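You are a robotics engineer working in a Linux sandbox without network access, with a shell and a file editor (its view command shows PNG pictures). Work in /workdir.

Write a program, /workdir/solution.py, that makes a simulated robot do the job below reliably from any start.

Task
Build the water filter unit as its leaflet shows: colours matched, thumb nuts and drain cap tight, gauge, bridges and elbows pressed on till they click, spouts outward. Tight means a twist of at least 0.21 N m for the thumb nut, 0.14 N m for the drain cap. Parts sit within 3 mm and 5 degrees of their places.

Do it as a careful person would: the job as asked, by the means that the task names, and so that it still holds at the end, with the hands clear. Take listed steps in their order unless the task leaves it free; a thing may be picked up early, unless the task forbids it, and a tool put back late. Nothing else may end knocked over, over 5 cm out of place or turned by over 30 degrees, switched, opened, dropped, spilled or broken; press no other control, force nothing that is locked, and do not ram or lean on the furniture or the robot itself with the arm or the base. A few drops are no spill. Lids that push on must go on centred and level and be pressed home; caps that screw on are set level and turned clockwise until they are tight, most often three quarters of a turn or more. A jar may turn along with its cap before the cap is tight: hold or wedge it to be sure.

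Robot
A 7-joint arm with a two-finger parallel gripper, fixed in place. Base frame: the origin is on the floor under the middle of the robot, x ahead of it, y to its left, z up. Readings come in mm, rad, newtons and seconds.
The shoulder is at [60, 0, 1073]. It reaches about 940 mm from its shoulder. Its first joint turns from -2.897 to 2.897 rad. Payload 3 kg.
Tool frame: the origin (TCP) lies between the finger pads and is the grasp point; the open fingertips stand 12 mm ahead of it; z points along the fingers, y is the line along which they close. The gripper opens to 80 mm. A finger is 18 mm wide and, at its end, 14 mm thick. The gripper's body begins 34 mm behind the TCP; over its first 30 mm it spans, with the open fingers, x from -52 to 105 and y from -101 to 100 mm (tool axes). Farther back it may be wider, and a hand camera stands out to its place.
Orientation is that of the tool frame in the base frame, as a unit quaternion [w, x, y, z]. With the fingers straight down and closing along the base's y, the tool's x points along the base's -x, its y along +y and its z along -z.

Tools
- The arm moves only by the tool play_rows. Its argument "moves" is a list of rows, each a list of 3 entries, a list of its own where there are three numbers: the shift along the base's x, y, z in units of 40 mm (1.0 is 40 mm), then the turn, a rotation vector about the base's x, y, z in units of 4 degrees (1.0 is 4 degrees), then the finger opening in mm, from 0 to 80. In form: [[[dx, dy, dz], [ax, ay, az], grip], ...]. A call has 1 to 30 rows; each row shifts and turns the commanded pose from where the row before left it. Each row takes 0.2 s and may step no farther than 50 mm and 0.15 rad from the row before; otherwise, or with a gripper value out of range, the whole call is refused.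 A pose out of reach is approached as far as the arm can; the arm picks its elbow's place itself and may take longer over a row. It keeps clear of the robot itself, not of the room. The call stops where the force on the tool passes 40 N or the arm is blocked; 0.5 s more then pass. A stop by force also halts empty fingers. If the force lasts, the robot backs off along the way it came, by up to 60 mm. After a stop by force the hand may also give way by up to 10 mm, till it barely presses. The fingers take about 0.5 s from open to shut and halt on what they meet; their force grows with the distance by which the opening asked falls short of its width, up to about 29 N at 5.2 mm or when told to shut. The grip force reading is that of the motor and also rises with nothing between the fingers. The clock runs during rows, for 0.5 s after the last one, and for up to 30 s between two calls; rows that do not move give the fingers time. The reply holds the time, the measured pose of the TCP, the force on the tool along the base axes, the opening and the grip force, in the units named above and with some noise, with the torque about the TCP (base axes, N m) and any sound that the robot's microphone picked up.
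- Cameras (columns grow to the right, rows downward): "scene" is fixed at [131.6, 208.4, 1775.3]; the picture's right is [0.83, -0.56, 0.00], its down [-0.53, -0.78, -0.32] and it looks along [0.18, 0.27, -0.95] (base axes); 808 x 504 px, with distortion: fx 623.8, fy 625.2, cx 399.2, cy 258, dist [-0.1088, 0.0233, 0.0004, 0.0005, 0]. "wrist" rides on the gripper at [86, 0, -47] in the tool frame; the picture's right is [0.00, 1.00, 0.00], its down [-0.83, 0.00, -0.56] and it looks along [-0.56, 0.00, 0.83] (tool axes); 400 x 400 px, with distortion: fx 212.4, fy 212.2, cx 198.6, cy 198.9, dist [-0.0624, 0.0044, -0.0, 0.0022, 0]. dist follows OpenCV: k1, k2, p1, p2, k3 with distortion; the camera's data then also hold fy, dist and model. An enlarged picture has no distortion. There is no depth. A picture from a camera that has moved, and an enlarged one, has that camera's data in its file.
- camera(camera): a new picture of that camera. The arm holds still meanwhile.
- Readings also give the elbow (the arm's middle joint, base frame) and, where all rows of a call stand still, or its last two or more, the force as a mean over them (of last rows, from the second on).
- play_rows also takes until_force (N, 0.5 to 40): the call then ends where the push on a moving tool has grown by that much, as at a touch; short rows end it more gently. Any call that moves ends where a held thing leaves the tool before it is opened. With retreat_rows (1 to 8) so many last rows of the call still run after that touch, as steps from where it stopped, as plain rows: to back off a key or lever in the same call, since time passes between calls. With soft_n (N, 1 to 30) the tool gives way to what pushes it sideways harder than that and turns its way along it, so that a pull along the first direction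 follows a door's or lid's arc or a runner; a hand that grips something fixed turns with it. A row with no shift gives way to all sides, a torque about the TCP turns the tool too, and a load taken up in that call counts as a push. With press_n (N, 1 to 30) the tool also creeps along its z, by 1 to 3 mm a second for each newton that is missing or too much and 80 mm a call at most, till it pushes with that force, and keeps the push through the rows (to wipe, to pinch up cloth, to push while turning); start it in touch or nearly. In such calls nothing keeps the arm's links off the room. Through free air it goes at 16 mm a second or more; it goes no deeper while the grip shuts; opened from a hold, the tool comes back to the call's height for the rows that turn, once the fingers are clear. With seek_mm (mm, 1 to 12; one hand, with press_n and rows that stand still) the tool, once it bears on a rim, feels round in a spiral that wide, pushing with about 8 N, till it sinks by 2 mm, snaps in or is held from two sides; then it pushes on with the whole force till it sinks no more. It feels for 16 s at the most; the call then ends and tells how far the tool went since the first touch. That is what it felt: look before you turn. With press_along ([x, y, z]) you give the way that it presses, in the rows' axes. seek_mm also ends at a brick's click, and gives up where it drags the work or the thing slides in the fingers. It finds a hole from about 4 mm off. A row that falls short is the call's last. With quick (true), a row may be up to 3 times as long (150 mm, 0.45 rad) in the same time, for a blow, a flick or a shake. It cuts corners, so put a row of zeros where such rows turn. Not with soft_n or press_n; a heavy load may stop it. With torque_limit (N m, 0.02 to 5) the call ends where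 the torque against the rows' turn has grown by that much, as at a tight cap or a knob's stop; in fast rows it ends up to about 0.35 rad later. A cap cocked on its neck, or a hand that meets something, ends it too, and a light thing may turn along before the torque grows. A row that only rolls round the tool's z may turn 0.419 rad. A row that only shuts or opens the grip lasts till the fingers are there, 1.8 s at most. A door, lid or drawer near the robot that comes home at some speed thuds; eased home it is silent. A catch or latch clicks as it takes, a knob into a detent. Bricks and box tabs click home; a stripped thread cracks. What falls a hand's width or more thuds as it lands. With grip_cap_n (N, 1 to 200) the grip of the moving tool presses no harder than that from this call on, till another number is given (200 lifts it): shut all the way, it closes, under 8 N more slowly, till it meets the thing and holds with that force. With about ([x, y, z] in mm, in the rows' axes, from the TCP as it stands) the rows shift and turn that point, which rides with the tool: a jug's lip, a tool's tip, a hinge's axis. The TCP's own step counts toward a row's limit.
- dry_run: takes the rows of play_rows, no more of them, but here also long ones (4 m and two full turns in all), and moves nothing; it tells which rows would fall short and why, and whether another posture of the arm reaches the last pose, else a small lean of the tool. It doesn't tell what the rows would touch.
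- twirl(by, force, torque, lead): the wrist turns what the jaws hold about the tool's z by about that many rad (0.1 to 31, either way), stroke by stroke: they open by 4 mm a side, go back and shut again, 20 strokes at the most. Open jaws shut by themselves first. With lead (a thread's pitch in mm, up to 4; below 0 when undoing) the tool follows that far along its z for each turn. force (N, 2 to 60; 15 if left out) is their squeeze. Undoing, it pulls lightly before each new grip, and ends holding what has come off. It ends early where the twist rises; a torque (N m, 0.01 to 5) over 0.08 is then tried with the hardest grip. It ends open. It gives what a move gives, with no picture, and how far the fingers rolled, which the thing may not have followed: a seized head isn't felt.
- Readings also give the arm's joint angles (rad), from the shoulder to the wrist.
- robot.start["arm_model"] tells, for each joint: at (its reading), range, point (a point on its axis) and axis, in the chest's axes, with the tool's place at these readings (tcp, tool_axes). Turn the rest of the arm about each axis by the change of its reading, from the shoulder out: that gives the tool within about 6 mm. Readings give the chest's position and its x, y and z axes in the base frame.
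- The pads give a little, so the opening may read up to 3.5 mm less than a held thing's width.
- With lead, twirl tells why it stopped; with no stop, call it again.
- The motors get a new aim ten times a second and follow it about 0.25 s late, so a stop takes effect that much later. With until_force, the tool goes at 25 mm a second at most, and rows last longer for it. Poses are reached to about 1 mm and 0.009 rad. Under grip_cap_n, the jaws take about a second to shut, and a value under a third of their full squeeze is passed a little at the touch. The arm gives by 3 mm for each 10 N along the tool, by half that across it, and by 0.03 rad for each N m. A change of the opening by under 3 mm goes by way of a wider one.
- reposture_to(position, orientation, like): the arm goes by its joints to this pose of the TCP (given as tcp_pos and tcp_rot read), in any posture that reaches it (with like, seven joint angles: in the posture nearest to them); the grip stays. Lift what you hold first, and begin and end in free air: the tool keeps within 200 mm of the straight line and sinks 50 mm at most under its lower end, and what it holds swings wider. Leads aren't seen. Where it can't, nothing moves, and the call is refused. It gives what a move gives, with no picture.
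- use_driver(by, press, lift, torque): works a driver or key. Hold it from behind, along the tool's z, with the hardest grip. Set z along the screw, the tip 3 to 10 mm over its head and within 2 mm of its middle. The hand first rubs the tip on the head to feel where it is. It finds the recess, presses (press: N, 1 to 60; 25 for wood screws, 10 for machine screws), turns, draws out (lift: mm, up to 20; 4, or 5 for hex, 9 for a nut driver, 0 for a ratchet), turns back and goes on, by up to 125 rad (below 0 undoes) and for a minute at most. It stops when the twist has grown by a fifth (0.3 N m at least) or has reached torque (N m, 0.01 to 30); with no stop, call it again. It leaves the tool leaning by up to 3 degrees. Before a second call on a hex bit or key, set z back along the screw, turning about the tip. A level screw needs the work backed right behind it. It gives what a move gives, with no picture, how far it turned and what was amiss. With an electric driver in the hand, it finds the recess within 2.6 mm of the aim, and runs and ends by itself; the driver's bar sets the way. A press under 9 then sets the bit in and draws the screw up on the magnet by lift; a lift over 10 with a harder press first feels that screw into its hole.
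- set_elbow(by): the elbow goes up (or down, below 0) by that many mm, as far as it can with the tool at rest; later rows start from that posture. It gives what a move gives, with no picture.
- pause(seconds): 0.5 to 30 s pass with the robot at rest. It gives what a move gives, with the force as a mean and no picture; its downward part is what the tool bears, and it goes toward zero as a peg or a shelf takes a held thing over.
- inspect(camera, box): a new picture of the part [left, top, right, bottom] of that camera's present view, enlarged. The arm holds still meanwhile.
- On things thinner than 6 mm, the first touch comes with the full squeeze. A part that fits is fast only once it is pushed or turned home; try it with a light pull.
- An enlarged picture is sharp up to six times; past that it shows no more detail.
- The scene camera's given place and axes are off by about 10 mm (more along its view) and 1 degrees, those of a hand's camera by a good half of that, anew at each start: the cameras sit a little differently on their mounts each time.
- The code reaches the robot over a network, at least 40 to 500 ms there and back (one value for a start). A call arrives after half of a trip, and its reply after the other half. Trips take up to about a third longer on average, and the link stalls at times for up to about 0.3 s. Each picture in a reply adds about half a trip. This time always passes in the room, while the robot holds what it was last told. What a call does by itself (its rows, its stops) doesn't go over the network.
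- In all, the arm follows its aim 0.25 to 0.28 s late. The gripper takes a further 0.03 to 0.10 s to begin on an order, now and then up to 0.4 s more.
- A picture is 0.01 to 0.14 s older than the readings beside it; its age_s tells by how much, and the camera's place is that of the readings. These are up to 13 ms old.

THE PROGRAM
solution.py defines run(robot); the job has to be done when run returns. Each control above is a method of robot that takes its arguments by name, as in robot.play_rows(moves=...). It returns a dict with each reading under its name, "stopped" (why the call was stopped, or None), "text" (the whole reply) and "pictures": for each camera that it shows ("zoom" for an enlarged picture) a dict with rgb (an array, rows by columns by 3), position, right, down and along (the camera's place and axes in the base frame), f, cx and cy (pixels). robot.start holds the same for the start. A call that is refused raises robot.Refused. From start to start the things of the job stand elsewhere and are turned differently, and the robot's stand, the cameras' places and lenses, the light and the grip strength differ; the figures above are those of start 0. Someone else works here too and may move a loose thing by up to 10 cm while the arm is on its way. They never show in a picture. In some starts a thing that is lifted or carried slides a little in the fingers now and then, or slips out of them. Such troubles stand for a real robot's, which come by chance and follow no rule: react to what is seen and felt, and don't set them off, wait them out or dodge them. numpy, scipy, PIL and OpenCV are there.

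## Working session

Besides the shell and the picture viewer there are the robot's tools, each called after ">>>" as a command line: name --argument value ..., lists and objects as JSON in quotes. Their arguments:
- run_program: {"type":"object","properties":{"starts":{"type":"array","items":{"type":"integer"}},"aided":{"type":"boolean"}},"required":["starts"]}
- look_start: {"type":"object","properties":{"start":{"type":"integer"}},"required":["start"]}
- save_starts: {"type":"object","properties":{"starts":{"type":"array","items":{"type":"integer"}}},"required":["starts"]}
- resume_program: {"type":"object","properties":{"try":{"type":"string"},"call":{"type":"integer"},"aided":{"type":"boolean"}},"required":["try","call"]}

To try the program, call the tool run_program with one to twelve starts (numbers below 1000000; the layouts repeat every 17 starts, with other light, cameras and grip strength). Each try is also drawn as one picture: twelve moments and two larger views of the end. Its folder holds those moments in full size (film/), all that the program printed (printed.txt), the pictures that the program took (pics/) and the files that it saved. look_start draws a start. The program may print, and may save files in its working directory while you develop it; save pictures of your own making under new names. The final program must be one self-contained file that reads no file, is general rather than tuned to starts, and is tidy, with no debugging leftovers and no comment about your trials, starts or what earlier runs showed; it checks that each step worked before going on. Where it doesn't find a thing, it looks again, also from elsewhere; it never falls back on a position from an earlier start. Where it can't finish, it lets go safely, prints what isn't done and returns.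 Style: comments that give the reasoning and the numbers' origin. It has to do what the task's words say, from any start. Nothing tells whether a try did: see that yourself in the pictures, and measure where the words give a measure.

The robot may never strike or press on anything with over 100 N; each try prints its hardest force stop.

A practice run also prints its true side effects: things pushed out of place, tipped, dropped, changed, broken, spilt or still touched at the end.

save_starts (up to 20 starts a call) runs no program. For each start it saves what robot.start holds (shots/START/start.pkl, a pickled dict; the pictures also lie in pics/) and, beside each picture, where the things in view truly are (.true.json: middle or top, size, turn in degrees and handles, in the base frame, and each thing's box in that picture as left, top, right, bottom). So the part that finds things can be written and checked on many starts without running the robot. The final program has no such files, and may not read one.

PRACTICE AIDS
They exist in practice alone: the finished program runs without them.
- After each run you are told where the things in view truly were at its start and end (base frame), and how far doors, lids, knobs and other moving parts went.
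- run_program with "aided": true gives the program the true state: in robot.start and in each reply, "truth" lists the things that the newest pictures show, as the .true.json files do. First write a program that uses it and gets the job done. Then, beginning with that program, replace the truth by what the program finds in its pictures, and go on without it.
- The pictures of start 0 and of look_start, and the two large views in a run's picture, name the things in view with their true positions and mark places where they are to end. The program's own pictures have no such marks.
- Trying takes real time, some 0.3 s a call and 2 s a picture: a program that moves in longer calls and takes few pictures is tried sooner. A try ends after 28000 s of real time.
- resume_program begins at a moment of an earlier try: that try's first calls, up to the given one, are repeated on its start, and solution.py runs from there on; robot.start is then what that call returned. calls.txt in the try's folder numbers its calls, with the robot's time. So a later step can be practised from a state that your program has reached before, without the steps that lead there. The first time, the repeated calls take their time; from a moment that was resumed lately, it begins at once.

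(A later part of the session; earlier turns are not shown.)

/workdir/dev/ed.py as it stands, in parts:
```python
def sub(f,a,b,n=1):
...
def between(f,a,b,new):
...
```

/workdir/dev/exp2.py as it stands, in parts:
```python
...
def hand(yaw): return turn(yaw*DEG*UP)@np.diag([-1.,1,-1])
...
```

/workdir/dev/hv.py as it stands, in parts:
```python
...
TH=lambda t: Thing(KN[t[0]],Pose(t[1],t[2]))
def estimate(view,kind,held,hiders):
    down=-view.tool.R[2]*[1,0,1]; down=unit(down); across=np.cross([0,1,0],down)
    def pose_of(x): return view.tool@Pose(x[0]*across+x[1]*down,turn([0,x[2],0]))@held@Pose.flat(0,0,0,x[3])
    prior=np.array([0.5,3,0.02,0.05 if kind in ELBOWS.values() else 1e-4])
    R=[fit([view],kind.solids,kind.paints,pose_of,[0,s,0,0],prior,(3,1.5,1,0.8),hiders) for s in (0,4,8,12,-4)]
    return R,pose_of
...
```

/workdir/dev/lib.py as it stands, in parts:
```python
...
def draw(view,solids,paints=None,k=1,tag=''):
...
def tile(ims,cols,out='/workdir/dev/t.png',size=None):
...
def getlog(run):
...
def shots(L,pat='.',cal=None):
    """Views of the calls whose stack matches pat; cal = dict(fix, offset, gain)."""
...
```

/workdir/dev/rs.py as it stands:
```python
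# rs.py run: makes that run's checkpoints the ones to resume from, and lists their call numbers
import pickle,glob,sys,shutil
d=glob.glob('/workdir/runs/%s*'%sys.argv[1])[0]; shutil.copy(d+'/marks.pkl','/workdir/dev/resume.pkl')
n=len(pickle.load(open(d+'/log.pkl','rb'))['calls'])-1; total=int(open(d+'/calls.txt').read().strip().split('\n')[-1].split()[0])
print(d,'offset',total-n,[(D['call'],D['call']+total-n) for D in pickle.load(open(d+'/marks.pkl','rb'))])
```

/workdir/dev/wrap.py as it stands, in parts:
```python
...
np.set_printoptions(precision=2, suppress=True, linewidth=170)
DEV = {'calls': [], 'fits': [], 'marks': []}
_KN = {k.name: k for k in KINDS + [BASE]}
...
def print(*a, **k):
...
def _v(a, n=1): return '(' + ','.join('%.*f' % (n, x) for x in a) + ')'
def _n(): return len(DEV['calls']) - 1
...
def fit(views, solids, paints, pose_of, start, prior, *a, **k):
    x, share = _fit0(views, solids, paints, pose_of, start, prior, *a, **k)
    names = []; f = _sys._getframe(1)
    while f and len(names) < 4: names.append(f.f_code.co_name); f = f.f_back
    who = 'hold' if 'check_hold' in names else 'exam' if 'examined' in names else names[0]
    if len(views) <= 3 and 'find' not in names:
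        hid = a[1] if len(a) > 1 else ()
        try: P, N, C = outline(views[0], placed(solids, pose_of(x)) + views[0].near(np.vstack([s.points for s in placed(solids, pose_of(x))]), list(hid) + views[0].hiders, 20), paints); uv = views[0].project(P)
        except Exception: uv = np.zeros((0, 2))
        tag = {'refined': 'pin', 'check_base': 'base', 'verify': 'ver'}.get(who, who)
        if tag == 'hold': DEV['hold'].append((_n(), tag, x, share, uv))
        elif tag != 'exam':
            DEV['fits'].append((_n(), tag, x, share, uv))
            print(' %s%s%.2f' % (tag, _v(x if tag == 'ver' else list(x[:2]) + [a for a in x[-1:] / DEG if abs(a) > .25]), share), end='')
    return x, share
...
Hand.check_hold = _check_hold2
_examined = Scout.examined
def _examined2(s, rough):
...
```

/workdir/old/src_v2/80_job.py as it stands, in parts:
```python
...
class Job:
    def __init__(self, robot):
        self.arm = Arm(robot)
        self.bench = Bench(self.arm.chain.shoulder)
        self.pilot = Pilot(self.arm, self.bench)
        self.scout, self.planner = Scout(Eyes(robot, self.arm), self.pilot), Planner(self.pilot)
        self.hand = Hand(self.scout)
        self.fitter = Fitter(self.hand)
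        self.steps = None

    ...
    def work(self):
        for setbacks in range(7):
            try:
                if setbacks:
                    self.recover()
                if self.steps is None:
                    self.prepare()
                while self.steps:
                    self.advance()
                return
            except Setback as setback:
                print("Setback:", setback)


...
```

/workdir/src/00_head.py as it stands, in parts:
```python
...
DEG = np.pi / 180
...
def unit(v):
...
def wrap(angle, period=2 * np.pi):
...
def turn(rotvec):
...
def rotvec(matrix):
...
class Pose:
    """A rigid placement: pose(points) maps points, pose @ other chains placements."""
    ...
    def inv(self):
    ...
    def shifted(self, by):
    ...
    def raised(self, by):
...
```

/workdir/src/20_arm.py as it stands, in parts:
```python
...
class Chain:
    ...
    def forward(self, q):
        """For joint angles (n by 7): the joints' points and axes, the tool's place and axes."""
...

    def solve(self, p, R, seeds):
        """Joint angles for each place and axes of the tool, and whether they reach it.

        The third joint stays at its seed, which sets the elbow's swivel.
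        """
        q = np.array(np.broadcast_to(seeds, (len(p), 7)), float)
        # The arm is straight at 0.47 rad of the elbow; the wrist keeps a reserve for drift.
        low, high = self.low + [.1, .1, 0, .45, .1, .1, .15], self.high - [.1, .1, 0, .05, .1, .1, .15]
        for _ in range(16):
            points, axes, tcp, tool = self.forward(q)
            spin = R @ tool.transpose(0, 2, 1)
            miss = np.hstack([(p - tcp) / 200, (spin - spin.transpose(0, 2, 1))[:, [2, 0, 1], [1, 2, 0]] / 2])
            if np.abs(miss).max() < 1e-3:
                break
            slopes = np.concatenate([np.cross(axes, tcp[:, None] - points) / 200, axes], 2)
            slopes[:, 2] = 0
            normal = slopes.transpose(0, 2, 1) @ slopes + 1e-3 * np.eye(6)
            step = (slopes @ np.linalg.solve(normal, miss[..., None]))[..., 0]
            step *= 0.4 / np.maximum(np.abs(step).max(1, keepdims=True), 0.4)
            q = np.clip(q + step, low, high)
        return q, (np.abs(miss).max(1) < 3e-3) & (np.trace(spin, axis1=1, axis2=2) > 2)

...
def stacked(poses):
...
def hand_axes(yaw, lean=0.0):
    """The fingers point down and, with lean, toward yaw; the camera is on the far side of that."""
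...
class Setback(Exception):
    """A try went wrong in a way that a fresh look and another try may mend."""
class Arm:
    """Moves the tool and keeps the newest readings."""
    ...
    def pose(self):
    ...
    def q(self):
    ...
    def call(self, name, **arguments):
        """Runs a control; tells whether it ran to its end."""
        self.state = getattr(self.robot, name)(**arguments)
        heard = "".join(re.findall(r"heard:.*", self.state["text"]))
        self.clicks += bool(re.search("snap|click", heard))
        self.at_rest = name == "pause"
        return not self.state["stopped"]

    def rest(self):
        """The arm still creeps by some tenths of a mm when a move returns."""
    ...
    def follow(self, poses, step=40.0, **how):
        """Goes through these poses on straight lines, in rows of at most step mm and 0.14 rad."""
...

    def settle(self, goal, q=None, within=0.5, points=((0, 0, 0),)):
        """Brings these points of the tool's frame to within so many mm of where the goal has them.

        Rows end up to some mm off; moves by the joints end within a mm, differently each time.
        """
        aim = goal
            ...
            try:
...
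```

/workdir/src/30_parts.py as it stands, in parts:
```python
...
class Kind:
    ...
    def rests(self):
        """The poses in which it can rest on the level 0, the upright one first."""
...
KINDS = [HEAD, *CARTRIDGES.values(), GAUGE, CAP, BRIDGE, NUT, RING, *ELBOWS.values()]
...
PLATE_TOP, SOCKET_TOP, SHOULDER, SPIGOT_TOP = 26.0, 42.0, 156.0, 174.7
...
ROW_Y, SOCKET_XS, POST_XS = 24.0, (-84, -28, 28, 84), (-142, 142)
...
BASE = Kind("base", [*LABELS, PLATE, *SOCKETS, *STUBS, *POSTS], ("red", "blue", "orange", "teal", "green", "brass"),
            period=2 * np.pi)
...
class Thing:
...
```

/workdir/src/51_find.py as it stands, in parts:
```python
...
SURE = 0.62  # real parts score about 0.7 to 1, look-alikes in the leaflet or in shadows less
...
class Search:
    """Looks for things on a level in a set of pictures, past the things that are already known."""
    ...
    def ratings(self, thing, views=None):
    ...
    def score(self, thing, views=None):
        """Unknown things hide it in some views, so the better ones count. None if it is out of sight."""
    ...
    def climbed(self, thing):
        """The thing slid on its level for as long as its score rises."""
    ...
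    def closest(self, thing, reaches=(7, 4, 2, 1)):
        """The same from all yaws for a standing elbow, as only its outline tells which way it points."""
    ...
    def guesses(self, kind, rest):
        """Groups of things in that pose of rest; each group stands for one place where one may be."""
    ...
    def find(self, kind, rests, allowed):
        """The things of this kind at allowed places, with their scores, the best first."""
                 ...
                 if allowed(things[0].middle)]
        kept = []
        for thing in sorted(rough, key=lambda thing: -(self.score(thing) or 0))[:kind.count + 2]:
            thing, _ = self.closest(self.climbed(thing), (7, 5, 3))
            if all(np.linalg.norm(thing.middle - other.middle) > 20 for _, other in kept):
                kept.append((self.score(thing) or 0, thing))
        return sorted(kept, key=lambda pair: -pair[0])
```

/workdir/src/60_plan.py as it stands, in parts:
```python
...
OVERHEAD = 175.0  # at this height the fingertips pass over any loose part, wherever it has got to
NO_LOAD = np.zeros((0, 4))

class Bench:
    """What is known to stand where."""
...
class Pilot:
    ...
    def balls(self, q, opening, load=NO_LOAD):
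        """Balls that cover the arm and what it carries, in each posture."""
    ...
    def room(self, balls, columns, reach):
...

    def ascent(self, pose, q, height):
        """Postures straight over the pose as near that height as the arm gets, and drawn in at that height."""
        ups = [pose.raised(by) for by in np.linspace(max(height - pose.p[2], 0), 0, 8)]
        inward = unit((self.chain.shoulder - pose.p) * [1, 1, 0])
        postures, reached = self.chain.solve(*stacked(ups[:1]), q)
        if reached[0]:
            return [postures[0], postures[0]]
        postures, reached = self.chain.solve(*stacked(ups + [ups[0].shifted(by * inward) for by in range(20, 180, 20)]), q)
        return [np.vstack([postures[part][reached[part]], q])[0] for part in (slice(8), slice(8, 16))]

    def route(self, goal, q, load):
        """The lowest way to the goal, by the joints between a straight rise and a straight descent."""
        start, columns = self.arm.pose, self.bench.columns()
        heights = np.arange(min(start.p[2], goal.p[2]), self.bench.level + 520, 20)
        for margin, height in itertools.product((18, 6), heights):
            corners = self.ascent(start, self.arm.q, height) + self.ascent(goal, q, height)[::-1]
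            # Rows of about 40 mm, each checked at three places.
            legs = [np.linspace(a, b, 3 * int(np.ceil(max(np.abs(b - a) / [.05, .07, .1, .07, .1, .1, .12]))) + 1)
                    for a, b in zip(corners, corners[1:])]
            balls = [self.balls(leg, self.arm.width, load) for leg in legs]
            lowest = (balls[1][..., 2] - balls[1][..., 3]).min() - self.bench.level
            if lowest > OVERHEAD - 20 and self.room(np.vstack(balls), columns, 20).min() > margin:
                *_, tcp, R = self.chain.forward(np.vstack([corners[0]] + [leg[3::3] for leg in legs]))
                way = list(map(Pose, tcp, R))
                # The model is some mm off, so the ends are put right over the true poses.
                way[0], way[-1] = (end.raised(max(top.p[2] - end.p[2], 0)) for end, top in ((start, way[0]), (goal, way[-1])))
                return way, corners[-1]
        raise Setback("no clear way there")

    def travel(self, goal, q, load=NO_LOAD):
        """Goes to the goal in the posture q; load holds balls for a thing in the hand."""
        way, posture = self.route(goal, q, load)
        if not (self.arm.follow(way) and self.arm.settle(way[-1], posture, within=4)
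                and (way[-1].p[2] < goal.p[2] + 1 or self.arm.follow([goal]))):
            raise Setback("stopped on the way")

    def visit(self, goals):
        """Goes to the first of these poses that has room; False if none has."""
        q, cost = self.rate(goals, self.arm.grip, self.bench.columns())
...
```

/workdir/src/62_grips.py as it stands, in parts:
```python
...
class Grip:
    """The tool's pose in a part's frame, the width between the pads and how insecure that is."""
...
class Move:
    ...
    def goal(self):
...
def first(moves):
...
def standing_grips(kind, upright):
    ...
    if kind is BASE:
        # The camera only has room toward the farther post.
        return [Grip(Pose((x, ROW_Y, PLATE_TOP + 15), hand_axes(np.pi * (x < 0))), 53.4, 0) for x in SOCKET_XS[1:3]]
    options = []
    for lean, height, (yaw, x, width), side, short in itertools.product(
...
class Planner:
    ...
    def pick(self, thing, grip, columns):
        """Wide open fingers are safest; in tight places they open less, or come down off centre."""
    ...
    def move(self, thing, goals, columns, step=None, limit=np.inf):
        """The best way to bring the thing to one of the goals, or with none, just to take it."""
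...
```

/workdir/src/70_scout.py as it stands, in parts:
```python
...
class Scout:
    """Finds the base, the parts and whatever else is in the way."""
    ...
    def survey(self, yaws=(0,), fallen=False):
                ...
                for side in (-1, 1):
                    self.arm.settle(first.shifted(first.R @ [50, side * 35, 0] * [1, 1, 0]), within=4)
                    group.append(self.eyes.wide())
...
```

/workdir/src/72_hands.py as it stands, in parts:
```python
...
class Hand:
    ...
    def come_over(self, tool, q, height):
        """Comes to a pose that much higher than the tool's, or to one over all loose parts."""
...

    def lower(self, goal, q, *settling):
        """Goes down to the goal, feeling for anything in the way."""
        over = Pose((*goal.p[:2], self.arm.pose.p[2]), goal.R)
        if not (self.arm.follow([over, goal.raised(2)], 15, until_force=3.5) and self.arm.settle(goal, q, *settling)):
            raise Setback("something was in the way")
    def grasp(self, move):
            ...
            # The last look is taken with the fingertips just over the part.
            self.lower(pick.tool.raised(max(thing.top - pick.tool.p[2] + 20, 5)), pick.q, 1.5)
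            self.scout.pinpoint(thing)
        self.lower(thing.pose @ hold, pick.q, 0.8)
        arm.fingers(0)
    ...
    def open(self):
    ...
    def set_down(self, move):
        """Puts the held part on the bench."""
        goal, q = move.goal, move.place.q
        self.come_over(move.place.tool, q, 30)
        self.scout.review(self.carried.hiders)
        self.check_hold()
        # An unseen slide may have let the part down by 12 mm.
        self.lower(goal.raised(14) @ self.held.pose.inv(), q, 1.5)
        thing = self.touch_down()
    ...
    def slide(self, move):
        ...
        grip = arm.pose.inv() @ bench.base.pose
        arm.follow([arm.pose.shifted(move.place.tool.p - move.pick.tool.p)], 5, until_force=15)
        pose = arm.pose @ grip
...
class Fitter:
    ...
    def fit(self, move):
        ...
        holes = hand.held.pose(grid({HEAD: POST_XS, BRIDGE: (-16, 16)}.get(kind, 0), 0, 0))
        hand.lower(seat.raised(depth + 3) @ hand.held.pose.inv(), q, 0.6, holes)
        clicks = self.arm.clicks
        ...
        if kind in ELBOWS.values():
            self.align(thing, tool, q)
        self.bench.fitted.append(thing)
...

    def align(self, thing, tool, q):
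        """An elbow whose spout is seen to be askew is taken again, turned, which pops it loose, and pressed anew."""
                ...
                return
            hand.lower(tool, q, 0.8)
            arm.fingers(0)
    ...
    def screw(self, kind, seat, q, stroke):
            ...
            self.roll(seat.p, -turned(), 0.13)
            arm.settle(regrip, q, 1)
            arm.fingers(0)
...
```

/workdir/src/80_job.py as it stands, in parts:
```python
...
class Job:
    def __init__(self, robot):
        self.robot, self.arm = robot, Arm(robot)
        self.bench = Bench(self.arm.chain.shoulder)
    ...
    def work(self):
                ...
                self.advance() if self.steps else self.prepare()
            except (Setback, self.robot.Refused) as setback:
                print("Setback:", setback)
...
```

```bash
cd /workdir && python3 - <<'EOF'
exec(open('/workdir/dev/ed.py').read())
sub('20_arm.py','''    def solve(self, p, R, seeds):
        """Joint angles for each place and axes of the tool, and whether they reach it.

        The third joint stays at its seed, which sets the elbow's swivel.
        """
''','''    def solve(self, p, R, seeds, drift=False):
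        """Joint angles for each place and axes of the tool, and whether they reach it.

        The third joint stays at its seed, which sets the elbow's swivel, unless it is to drift
        as it does when the arm plays rows: then all joints move as little as they can.
        """
''')
sub('20_arm.py',"            slopes[:, 2] = 0\n","            slopes[:, 2] *= drift\n")
between('20_arm.py','    def settle(',None,'''    def go(self, pose, q):
        """Goes to the pose on a straight line in the joints, into the posture nearest to q."""
        x, y, z, w = Rotation.from_matrix(pose.R).as_quat()
        return self.call("reposture_to", position=pose.p.tolist(), orientation=[w, x, y, z], like=q.tolist())

    def settle(self, goal, within, points=((0, 0, 0),)):
        """Brings these points of the tool's frame to within so many mm of where the goal has them.

        Rows end up to some mm off; moves by the joints end within a mm, differently each time.
        """
        aim = goal
        for _ in range(5):
            if not self.go(aim, self.q):
                return False
            if within < 1:
                self.rest()
            miss = np.linalg.norm((self.pose(points) - goal(points)) * [1, 1, 0.4], axis=1).max()
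            if miss < within or miss > 4 + within:
                break
            aim = Pose(aim.p + 0.4 * (goal.p - self.pose.p), turn(0.4 * rotvec(goal.R @ self.pose.R.T)) @ aim.R)
        return miss < 2 + within
''')
between('60_plan.py','    def ascent(','    def visit(','''    def ascent(self, pose, q, height):
        """Postures straight over the pose as near that height as the arm gets, and drawn in at that height."""
        ups = [pose.raised(by) for by in np.linspace(max(height - pose.p[2], 0), 0, 8)]
        postures, reached = self.chain.solve(*stacked(ups[:1]), q, drift=True)
        if reached[0]:
            return [postures[0], postures[0]]
        inward = unit((self.chain.shoulder - pose.p) * [1, 1, 0])
        drawn_in = [ups[0].shifted(by * inward) for by in range(20, 180, 20)]
        postures, reached = self.chain.solve(*stacked(ups + drawn_in), q, drift=True)
        return [np.vstack([postures[part][reached[part]], q])[0] for part in (slice(8), slice(8, 16))]

    def route(self, goal, q, load):
        """The postures of the lowest way to the goal, by the joints, between a straight rise and a straight descent."""
        start, columns = self.arm.pose, self.bench.columns()
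        heights = np.arange(min(start.p[2], goal.p[2]), self.bench.level + 520, 20)
        for margin, height in itertools.product((18, 6), heights):
            corners = self.ascent(start, self.arm.q, height) + self.ascent(goal, q, height)[::-1]
            # These steps move the hand by about 15 mm.
            legs = [self.balls(in_steps(a, b, [.017, .023, .03, .023, .03, .03, .04]), self.arm.width, load)
                    for a, b in zip(corners, corners[1:])]
            lowest = (legs[1][..., 2] - legs[1][..., 3]).min() - self.bench.level
            if lowest > OVERHEAD - 20 and self.room(np.vstack(legs), columns, 20).min() > margin:
                # Short legs stay near the straight line, so the robot doesn't pick a way of its own.
                return np.vstack([corners[0]] + [in_steps(a, b, [0.8] * 6 + [3])[1:] for a, b in zip(corners, corners[1:])])
        raise Setback("no clear way there")

    def travel(self, goal, q, load=NO_LOAD):
        """Goes to the goal, which is at or over a pose with the posture q; load holds balls for a thing in the hand."""
        arm, postures = self.arm, self.route(goal, q, load)
        way = list(map(Pose, *self.chain.forward(postures)[2:]))
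        # The model is some mm off, so the last pose is put right over the true one.
        rise, descent = way[0].p[2] - arm.pose.p[2], way[-1].p[2] - goal.p[2]
        way[-1] = goal.raised(descent * (descent > 4))
        if not ((rise < 4 or arm.rise(rise)) and all(map(arm.go, way[1:], postures[1:]))
                and (descent <= 4 or arm.follow([goal]))):
            raise Setback("stopped on the way")

''')
sub('60_plan.py','''class Bench:''','''def in_steps(a, b, longest):
    """Postures from a to b, both included."""
    return np.linspace(a, b, int(np.ceil(np.max(np.abs(b - a) / longest))) + 1)


class Bench:''')
sub('70_scout.py','''self.arm.settle(first.shifted(first.R @ [50, side * 35, 0] * [1, 1, 0]), within=4)''','''self.arm.go(first.shifted(first.R @ [50, side * 35, 0] * [1, 1, 0]), self.arm.q)''')
import re
s=open('/workdir/src/72_hands.py').read()
s=s.replace("def lower(self, goal, q, *settling):","def lower(self, goal, *settling):").replace("self.arm.settle(goal, q, *settling)","self.arm.settle(goal, *settling)")
s=s.replace(", pick.q, 1.5)",", 1.5)").replace("hold, pick.q, 0.8)","hold, 0.8)").replace(".inv(), q, 1.5)",".inv(), 1.5)").replace(".inv(), q, 0.6, holes)",".inv(), 0.6, holes)").replace("hand.lower(tool, q, 0.8)","hand.lower(tool, 0.8)")
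s=s.replace("self.align(thing, tool, q)","self.align(thing, tool)").replace("def align(self, thing, tool, q)","def align(self, thing, tool)").replace("arm.settle(regrip, q, 1)","arm.settle(regrip, 1)")
s=s.replace('''        goal, q = move.goal, move.place.q
        self.come_over(move.place.tool, q, 30)
''','''        self.come_over(move.place.tool, move.place.q, 30)
''').replace("self.lower(goal.raised(14) @","self.lower(move.goal.raised(14) @")
s=s.replace("5, until_force=15)","5, until_force=30)")
open('/workdir/src/72_hands.py','w').write(s)
sub('62_grips.py','''        # The camera only has room toward the farther post.
        return [Grip(Pose((x, ROW_Y, PLATE_TOP + 15), hand_axes(np.pi * (x < 0))), 53.4, 0) for x in SOCKET_XS[1:3]]
''','''        # Friction wouldn't drag it, so the fingers reach into the middle sockets and shut on the walls between.
        return [Grip(Pose((0, ROW_Y, PLATE_TOP + 15), hand_axes(side * np.pi / 2)), 14, 0) for side in (1, -1)]
''')
EOF
grep -n "settle(\|\.lower(" src/*.py; cat > /tmp/b7.py <<'EOF'
exec(open('/workdir/dev/hv.py').read().split("def estimate")[0])
L=getlog('026_start7'); cal=L['survey']; B=Pose(*cal['base']); V=[v for v in shots(L,'survey',cal) if v.i<116]
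known=[Thing(BASE,B)]
for kind in KINDS[:3]:
    S=Search(V,known,B.p[2]); F=S.find(kind,kind.rests[:1],lambda p:np.linalg.norm(p-B.p)<560)
    print(kind.name,[(round(s,2),B.inv()(t.pose.p).round()) for s,t in F]); known+=[th for sc,th in F[:kind.count] if sc>SURE]
t=Thing(kind,Pose((435,554,B.p[2]))); print(B.inv()(t.pose.p),[round(r,2) for r,v in S.ratings(t)]); print([B.inv()(g[0].pose.p).round() for g in S.guesses(kind,kind.rests[0])])
tile([draw(v,t.solids,kind.paints) for r,v in S.ratings(t)[::3]],5,size=300)
EOF
python3 /tmp/b7.py
```

```text
src/20_arm.py:207:    def settle(self, goal, within, points=((0, 0, 0),)):
src/72_hands.py:39:        if not (self.arm.follow([over, goal.raised(2)], 15, until_force=3.5) and self.arm.settle(goal, *settling)):
src/72_hands.py:54:            self.lower(pick.tool.raised(max(thing.top - pick.tool.p[2] + 20, 5)), 1.5)
src/72_hands.py:56:        self.lower(thing.pose @ hold, 0.8)
src/72_hands.py:126:        self.lower(move.goal.raised(14) @ self.held.pose.inv(), 1.5)
src/72_hands.py:189:        hand.lower(seat.raised(depth + 28) @ hand.held.pose.inv(), 1.5)
src/72_hands.py:194:        hand.lower(seat.raised(depth + 3) @ hand.held.pose.inv(), 0.6, holes)
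src/72_hands.py:280:            hand.lower(tool, 0.8)
src/72_hands.py:309:            arm.settle(regrip, 1)
head [(np.float64(0.85), array([  78., -138.,    0.]))]
orange cartridge [(np.float64(0.92), array([277., 117.,   0.])), (np.float64(-0.18), array([-424.,   80.,    0.]))]
black cartridge [(np.float64(0.33), array([-66., 199.,   0.])), (np.float64(0.27), array([-386.,   49.,    0.])), (0, array([ 148., -464.,    0.]))]
[-30.18 116.85   0.  ] [np.float64(0.89), np.float64(0.88), np.float64(0.88), np.float64(0.87), np.float64(0.83), np.float64(0.82), np.float64(0.81), np.float64(0.81), np.float64(0.79), np.float64(0.75), np.float64(0.75), np.float64(0.73), np.float64(0.69), np.float64(0.67), np.float64(0.67), np.float64(0.65), np.float64(0.65), np.float64(0.62), np.float64(0.6), np.float64(0.6), np.float64(0.58), np.float64(0.58), np.float64(0.5)]
[array([-1178.,   739.,     0.]), array([-1147.,   719.,     0.]), array([-389.,  462.,    0.]), array([-163., -527.,    0.]), array([-933.,  149.,    0.]), array([129., 174.,   0.]), array([-40., 107.,   0.]), array([-14., 112.,   0.]), array([-1036.,   446.,     0.]), array([-472.,  343.,    0.]), array([113., 168.,   0.]), array([-75., 174.,   0.]), array([-41., 107.,   0.]), array([ 78., 159.,   0.]), array([  79., -319.,    0.]), array([ 43., 168.,   0.]), array([-42., 108.,   0.]), array([ 573., -122.,    0.]), array([-384.,  457.,    0.]), array([ 52., 210.,   0.]), array([-303.,  127.,    0.]), array([-491.,  385.,    0.]), array([-60., 180.,   0.]), array([-335.,   92.,    0.]), array([-427.,  281.,    0.]), array([ 204., -452.,    0.]), array([-360.,  474.,    0.]), array([-342.,   62.,    0.]), array([ 110., -341.,    0.]), array([-342.,   19.,    0.]), array([-469.,  331.,    0.]), array([-306.,   90.,    0.]),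 array([-385.,   42.,    0.]), array([-139., -513.,    0.]), array([-374.,  126.,    0.]), array([ 148., -163.,    0.]), array([ 76., 209.,   0.]), array([-516.,  343.,    0.]), array([ 147., -439.,    0.]), array([-488.,  345.,    0.]), array([586., -68.,   0.]), array([-993.,  469.,    0.]), array([-224., -479.,    0.]), array([-429.,  344.,    0.]), array([ 121., -163.,    0.]), array([177., 209.,   0.]), array([150., 210.,   0.]), array([-114.,  398.,    0.]), array([119., 210.,   0.]), array([ 120., -435.,    0.]), array([-559.,  386.,    0.]), array([-465.,  343.,    0.]), array([-76., 391.,   0.]), array([-623.,  317.,    0.]), array([-142.,  409.,    0.]), array([240., 201.,   0.]), array([-82., 165.,   0.]), array([160., 152.,   0.]), array([-523.,  344.,    0.]), array([-221.,  385.,    0.]), array([-181.,  384.,    0.]), array([-64., 624.,   0.]), array([-388.,  151.,    0.]), array([-120.,  388.,    0.]), array([-535.,  386.,    0.]), array([-358.,  162.,    0.]), array([ 64., 609.,   0.]), array([ 119., -204.,    0.])]
```

View /workdir/dev/t.png

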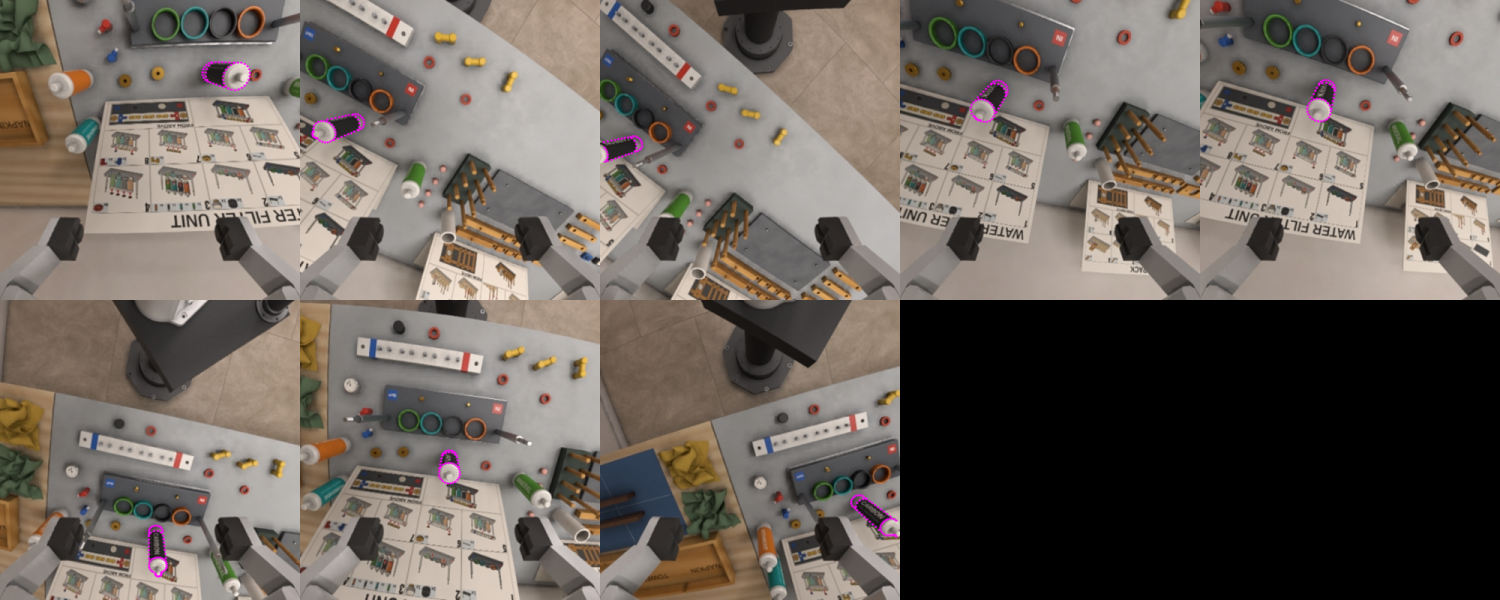

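```bash
cd /workdir && grep -h -o ".\{60\}REFUSED.*" runs/023_start3/dev.txt runs/024_start4/dev.txt; grep -h -o "^ *REFUSED.*" runs/023_start3/dev.txt runs/024_start4/dev.txt; python3 - <<'EOF'
exec(open('/workdir/dev/ed.py').read())
between('51_find.py','        kept = []\n        for thing in sorted(rough',None,'''        kept = []
        for thing in sorted(rough, key=lambda thing: -(self.score(thing) or 0))[:kind.count + 7]:
            thing, _ = self.closest(self.climbed(thing), (7, 5, 3))
            if all(np.linalg.norm(thing.middle - other.middle) > 20 for _, other in kept):
                kept.append((self.score(thing) or 0, thing))
            if sum(score > SURE + 0.1 for score, _ in kept) == kind.count:
                break
        return sorted(kept, key=lambda pair: -pair[0])
''')
sub('20_arm.py','''        self.state = getattr(self.robot, name)(**arguments)
''','''        try:
            self.state = getattr(self.robot, name)(**arguments)
        except self.robot.Refused as refusal:
            raise Setback(f"a move was refused: {refusal}") from None
''')
sub('70_scout.py','''self.arm.go(first.shifted(first.R @ [50, side * 35, 0] * [1, 1, 0]), self.arm.q)''','''self.arm.follow([first.shifted(first.R @ [50, side * 35, 0] * [1, 1, 0])])''')
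sub('80_job.py',"except (Setback, self.robot.Refused) as setback:","except Setback as setback:")
sub('80_job.py',"self.robot, self.arm = robot, Arm(robot)","self.arm = Arm(robot)")
sub('/workdir/dev/wrap.py',"        elif tag != 'exam':","        elif 'closest' in names: DEV['cl'].append((_n(), tag, x, share, uv))\n        elif tag != 'exam':")
sub('/workdir/dev/wrap.py',"_examined = Scout.examined","""_close_look = Scout.close_look
def _close_look2(s, thing):
    DEV['cl'] = []; found, share = _close_look(s, thing); DEV['fits'].append(max(DEV['cl'], key=lambda r: r[3]))
    print(' pin%s%.2f' % (_v(list((found.middle - thing.middle)[:2]) + [a for a in [rotvec(found.pose.R @ thing.pose.R.T)[2] / DEG] if abs(a) > .25]), share), end=''); return found, share
Scout.close_look = _close_look2
_examined = Scout.examined""")
sub('/workdir/dev/wrap.py',"DEV = {'calls': [],","DEV = {'cl': [], 'calls': [],")
EOF
python3 /tmp/b7.py 2>&1 | head -3 | cut -c1-200; python3 dev/rs.py 026_start8; dev/build.sh dev/wrap.py; cat > dev/x_stop.py <<'EOF'
_work = Job.advance
def _work2(job):
    if len(DEV['marks']) >= STOP: job.patience = 0; return
    _work(job)
Job.advance = _work2
STOP = 5
EOF
dev/build.sh dev/wrap.py dev/x_stop.py
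```

```text
9,-0.0)0.85 hold(-0.9,0.3,0.7)1.00 hold(-1.0,0.5,1.0)0.96   REFUSED reposture_to it found no way there; nothing moved
163,143)>(-270,30) c1.5 L20 s-0.4 pin(0.1,-0.3,-30.6)0.71   REFUSED reposture_to it found no way there; nothing moved
head [(np.float64(0.85), array([  78., -138.,    0.]))]
orange cartridge [(np.float64(0.92), array([277., 117.,   0.]))]
black cartridge [(np.float64(0.75), array([-30., 117.,   0.])), (np.float64(0.33), array([-66., 199.,   0.])), (np.float64(0.27), array([-386.,   49.,    0.])), (0, array([ 148., -464.,    0.]))]
/workdir/runs/026_start8 offset 0 [(115, 115), (143, 143), (170, 170), (198, 198), (224, 224), (251, 251), (278, 278), (298, 298), (317, 317), (346, 346), (434, 434), (522, 522), (610, 610)]
2475 solution.py
2483 solution.py
```

>>> resume_program --try "026_start8" --call 278 --aided true

```text
start 8: the program ran to its end; ended at 1017 s after 233 calls; force stops 1, the hardest at 40 N; side effects: none; picture: runs/027_start8/film.png
truly, at the start (base frame, mm): filter base middle [274.0, 582.0, 841.0], turned 0.0 degrees; sediment cartridge middle [459.0, 747.0, 814.0], turned 12.0 degrees; carbon cartridge middle [37.0, 441.0, 814.0], turned -121.0 degrees; membrane cartridge middle [513.0, 643.0, 814.0], turned 88.0 degrees; mineral cartridge middle [20.0, 641.0, 814.0], turned 140.0 degrees; seal ring middle [129.0, 408.0, 744.0], turned 24.0 degrees; seal ring middle [252.0, 715.0, 744.0], turned -162.0 degrees; seal ring middle [-58.0, 502.0, 744.0], turned 152.0 degrees; seal ring middle [68.0, 372.0, 744.0], turned 172.0 degrees; filter head middle [327.0, 466.0, 757.0], turned 3.0 degrees; pressure gauge middle [468.0, 380.0, 754.0], turned 84.0 degrees; drain cap middle [529.0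, 746.0, 749.0], turned 2.0 degrees; thumb nut middle [421.0, 680.0, 748.0], turned -15.0 degrees; thumb nut middle [542.0, 572.0, 748.0], turned -2.0 degrees; bridge pipe middle [79.0, 534.0, 755.0], turned 99.0 degrees; bridge pipe middle [126.0, 473.0, 755.0], turned -76.0 degrees
truly, at the end (base frame, mm): filter base middle [280.0, 583.0, 841.0], turned 0.0 degrees; sediment cartridge middle [245.0, 387.0, 814.0], turned 143.0 degrees; carbon cartridge middle [37.0, 441.0, 814.0], turned -121.0 degrees; membrane cartridge middle [-12.0, 566.0, 814.0], turned -12.0 degrees; mineral cartridge middle [20.0, 641.0, 814.0], turned 140.0 degrees; seal ring middle [129.0, 408.0, 744.0], turned 24.0 degrees; seal ring middle [252.0, 715.0, 744.0], turned -162.0 degrees; seal ring middle [-58.0, 502.0, 744.0], turned 152.0 degrees; seal ring middle [68.0, 372.0, 744.0], turned 172.0 degrees; filter head middle [327.0, 466.0, 757.0], turned 3.0 degrees; pressure gauge middle [222.0, 550.0, 780.0], turned 104.0 degrees; drain cap middle [529.0, 746.0, 749.0], turned 2.0 degrees; thumb nut middle [320.0, 387.0, 748.0], turned -50.0 degrees; thumb nut middle [425.0, 418.0, 748.0], turned 53.0 degrees; bridge pipe middle [79.0, 534.0, 755.0], turned 99.0 degrees; bridge pipe middle [126.0, 473.0, 755.0], turned -76.0 degrees
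[144] Setback: no way to go on
[224] Setback: no way to go on
[233] Not done: drain cap, orange cartridge, black cartridge, teal cartridge, green cartridge, seal ring, seal ring, seal ring, seal ring, head, thumb nut, thumb nut, bridge, bridge, bridge, red elbow, blue elbow
[233] cpu 144 s, calls 234, pictures 70
```

```bash
cd /workdir && head -c 1500 runs/027_start8/dev.txt; echo; python3 dev/cl.py 027_start8 0 36 | cut -c1-250 | grep -v "camera\|inspect"; python3 - <<'EOF'
exec(open('/workdir/dev/lib.py').read())
L=getlog('027_start8')
for i,c in enumerate(L['calls']):
    if c[2].get('stopped'): print(i,c[2]['text'][:1200]); break
EOF
```

```text
mark 278 0.020999999999999998

#0 base(0,0)>(100,0) c0.0 L0 s0.0 base(-0.1,0.3)0.92
#20 base(0,0)>(100,0) c0.0 L0 s0.0 !![30 play_r] stopped in row 4: the force on the tool passed its limit at 40 N (the readings are from after the stop); the c base(0.4,-0.2)0.92
#40 gauge(188,-204) c0.0 L10 s0.0 pin(-0.4,0.4)0.89 hold(-0.2,-0.8,-1.1)0.71 aim(-0.1,0.5)0.77 end(0.0,0.3,-0.7)
#144 survey ((-50, -25.0, 0),) missing []
**[144] Setback: no way to go on base(-0.1,-0.1)0.92
#224 survey ((-50, -25.0, 0),) missing []
**[224] Setback: no way to go on base(0.1,0.0)0.92
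**[233] Not done: drain cap, orange cartridge, black cartridge, teal cartridge, green cartridge, seal ring, seal ring, seal ring, seal ring, head, thumb nut, thumb nut, bridge, bridge, bridge, red elbow, blue elbow
**[233] 
cpu 144 s, calls 234, pictures 70
0 581s start run<<module><_run_code<_   -> [ 143.9 -165.3   38.1] F [-0.  -0.3  0.2] Tz -0.03 w 39.1 
1 608s play_r stand<fingers<grasp<slid 1r [0. 0. 0.] g32  -> [ 143.9 -165.3   37.9] F [ 0.3  0.2 -0.3] Tz -0.02 w 32.0 
2 610s play_r rise<travel<come_over<gr 5r [  0.   0. 140.] g32  -> [ 143.5 -166.   179.1] F [ 0.4 -0.9  0.3] Tz 0.01 w 32.0 
3 613s repost go<travel<come_over<gras   -> [ -5.9  22.7 188.7] F [-0.6  0.5 -0.3] Tz 0.01 w 32.0 
6 622s play_r lower<grasp<slide<carry_ 11r [  -0.6   -0.  -145.6] g32 {'until_force': 3.5} -> [-7.9 24.2 41.3] F [1.  0.2 0.2] Tz 0.01 w 32.0 
7 623s repost go<settle<lower<grasp<sl   -> [-6.6 23.2 41.4] F [-0.4 -0.1  1.2] Tz 0.03 w 32.0 
9 626s play_r stand<fingers<grasp<slid 1r [0. 0. 0.] g0  -> [-6.5 23.  41.4] F [0.6 0.6 0. ] Tz 0.03 w 13.0 
10 628s play_r slide<carry_out<_carry2< 21r [100.  -0.   0.] g0 {'until_force': 30} -> [-2.1 23.7 41.6] F [ 5.2  3.7 -0.1] Tz 0.07 w 12.9 stopped in row 4: the force on the tool 
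11 629s play_r stand<fingers<open<slide 1r [0. 0. 0.] g24  -> [-2.1 23.6 41.6] F [0.3 0.3 0. ] Tz 0.01 w 23.3 
12 631s play_r rise<slide<carry_out<_ca 5r [ 0.  0. 40.] g24  -> [-5.8 22.9 80.6] F [-0.3 -0.1 -0.1] Tz 0.03 w 23.3 
13 633s play_r rise<travel<visit<look_d 4r [  0.   0. 100.] g24  -> [ -5.2  22.3 182.3] F [ 0.5 -0.4 -0.6] Tz 0.01 w 23.3 
14 635s repost go<travel<visit<look_dow   -> [  9.8  19.  254.3] F [ 0.3 -0.5  0. ] Tz 0.01 w 23.3 
15 636s repost go<travel<visit<look_dow   -> [  5.3 -15.1 349.6] F [-0.1 -0.4 -0.8] Tz -0.02 w 23.3 
21 662s repost go<travel<come_over<gras   -> [  6.6  21.3 258.6] F [ 0.7  0.3 -0.8] Tz -0.01 w 23.3 
22 664s repost go<travel<come_over<gras   -> [ -2.1  23.8 187.6] F [-0.4 -0.5  0.1] Tz 0.03 w 23.3 
23 665s play_r stand<fingers<grasp<slid 1r [0. 0. 0.] g32  -> [ -2.   23.9 187.6] F [ 0.5 -0.  -0.8] Tz -0.01 w 32.5 
26 674s play_r lower<grasp<slide<carry_ 11r [  -0.2   -0.2 -144.6] g32 {'until_force': 3.5} -> [-1.4 23.7 42.7] F [-0.1 -0.7  0.4] Tz 0.0 w 32.5 
27 675s repost go<settle<lower<grasp<sl   -> [-2.1 23.3 40.8] F [-0.4  0.1  1.5] Tz 0.01 w 32.5 
29 677s play_r stand<fingers<grasp<slid 1r [0. 0. 0.] g0  -> [-2.  23.6 40.9] F [-0.7  1.2 -0.1] Tz 0.03 w 13.2 
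30 679s play_r slide<carry_out<_carry2< 21r [100.  -0.   0.] g0 {'until_force': 30} -> [ 0.1 24.2 41.1] F [-1.1  1.5 -0.4] Tz -0.04 w 13.3 stopped in row 4: the force on the tool 
31 680s play_r stand<fingers<open<slide 1r [0. 0. 0.] g24  -> [ 0.1 24.2 41.1] F [0.3 0.3 0.4] Tz -0.01 w 23.3 
32 682s play_r rise<slide<carry_out<_ca 5r [ 0.  0. 40.] g24  -> [-1.4 24.  80.8] F [0.  0.7 0. ] Tz 0.04 w 23.3 
33 684s play_r rise<travel<visit<look_d 4r [  0.   0. 100.] g24  -> [ -2.   23.9 181.4] F [-0.3 -0.4 -1. ] Tz 0.02 w 23.3 
34 685s repost go<travel<visit<look_dow   -> [ 12.3  19.2 254.1] F [ 0.2 -0.  -0.5] Tz -0.03 w 23.3 
35 687s repost go<travel<visit<look_dow   -> [  7.2 -15.  349.7] F [-0.5  0.9  0.3] Tz 0.02 w 23.3 
10 time_s: 627.6
tcp_pos: [277.9, 607.1, 782.2]
tcp_rot: [0.0, 0.709, -0.705, 0.0]
force: [5.2, 3.7, -0.1]
torque: [-0.01, -0.2, 0.07]
width: 12.9
grasp_force: 28.9
joint angles: [1.183, 0.717, 0.045, 1.817, -0.052, 0.607, -0.316]
elbow: [158.6, 251.1, 1258.7]
joints allow a turn about the tool's z of: [2.967, -3.84]
chest position: [0.2, 0.0, 1073.0]
chest axes: [[1.0, -0.0005, 0.0], [0.0005, 1.0, 0.0], [0.0, 0.0, 1.0]]
stopped in row 4: the force on the tool changed by as much as was asked; the commanded pose now lies on the row's line, as far along as the tool got
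```

```bash
cd /workdir && ls && wc -l src/*.py
```

```text
__pycache__
dev
old
pics
runs
shots
solution.py
src
start0
    84 src/00_head.py
   292 src/10_vision.py
   225 src/20_arm.py
   131 src/30_parts.py
    26 src/32_steps.py
    58 src/40_room.py
   123 src/50_sight.py
   132 src/51_find.py
    90 src/52_relief.py
   150 src/60_plan.py
   363 src/62_grips.py
   215 src/70_scout.py
   325 src/72_hands.py
    96 src/80_job.py
  2310 total
```

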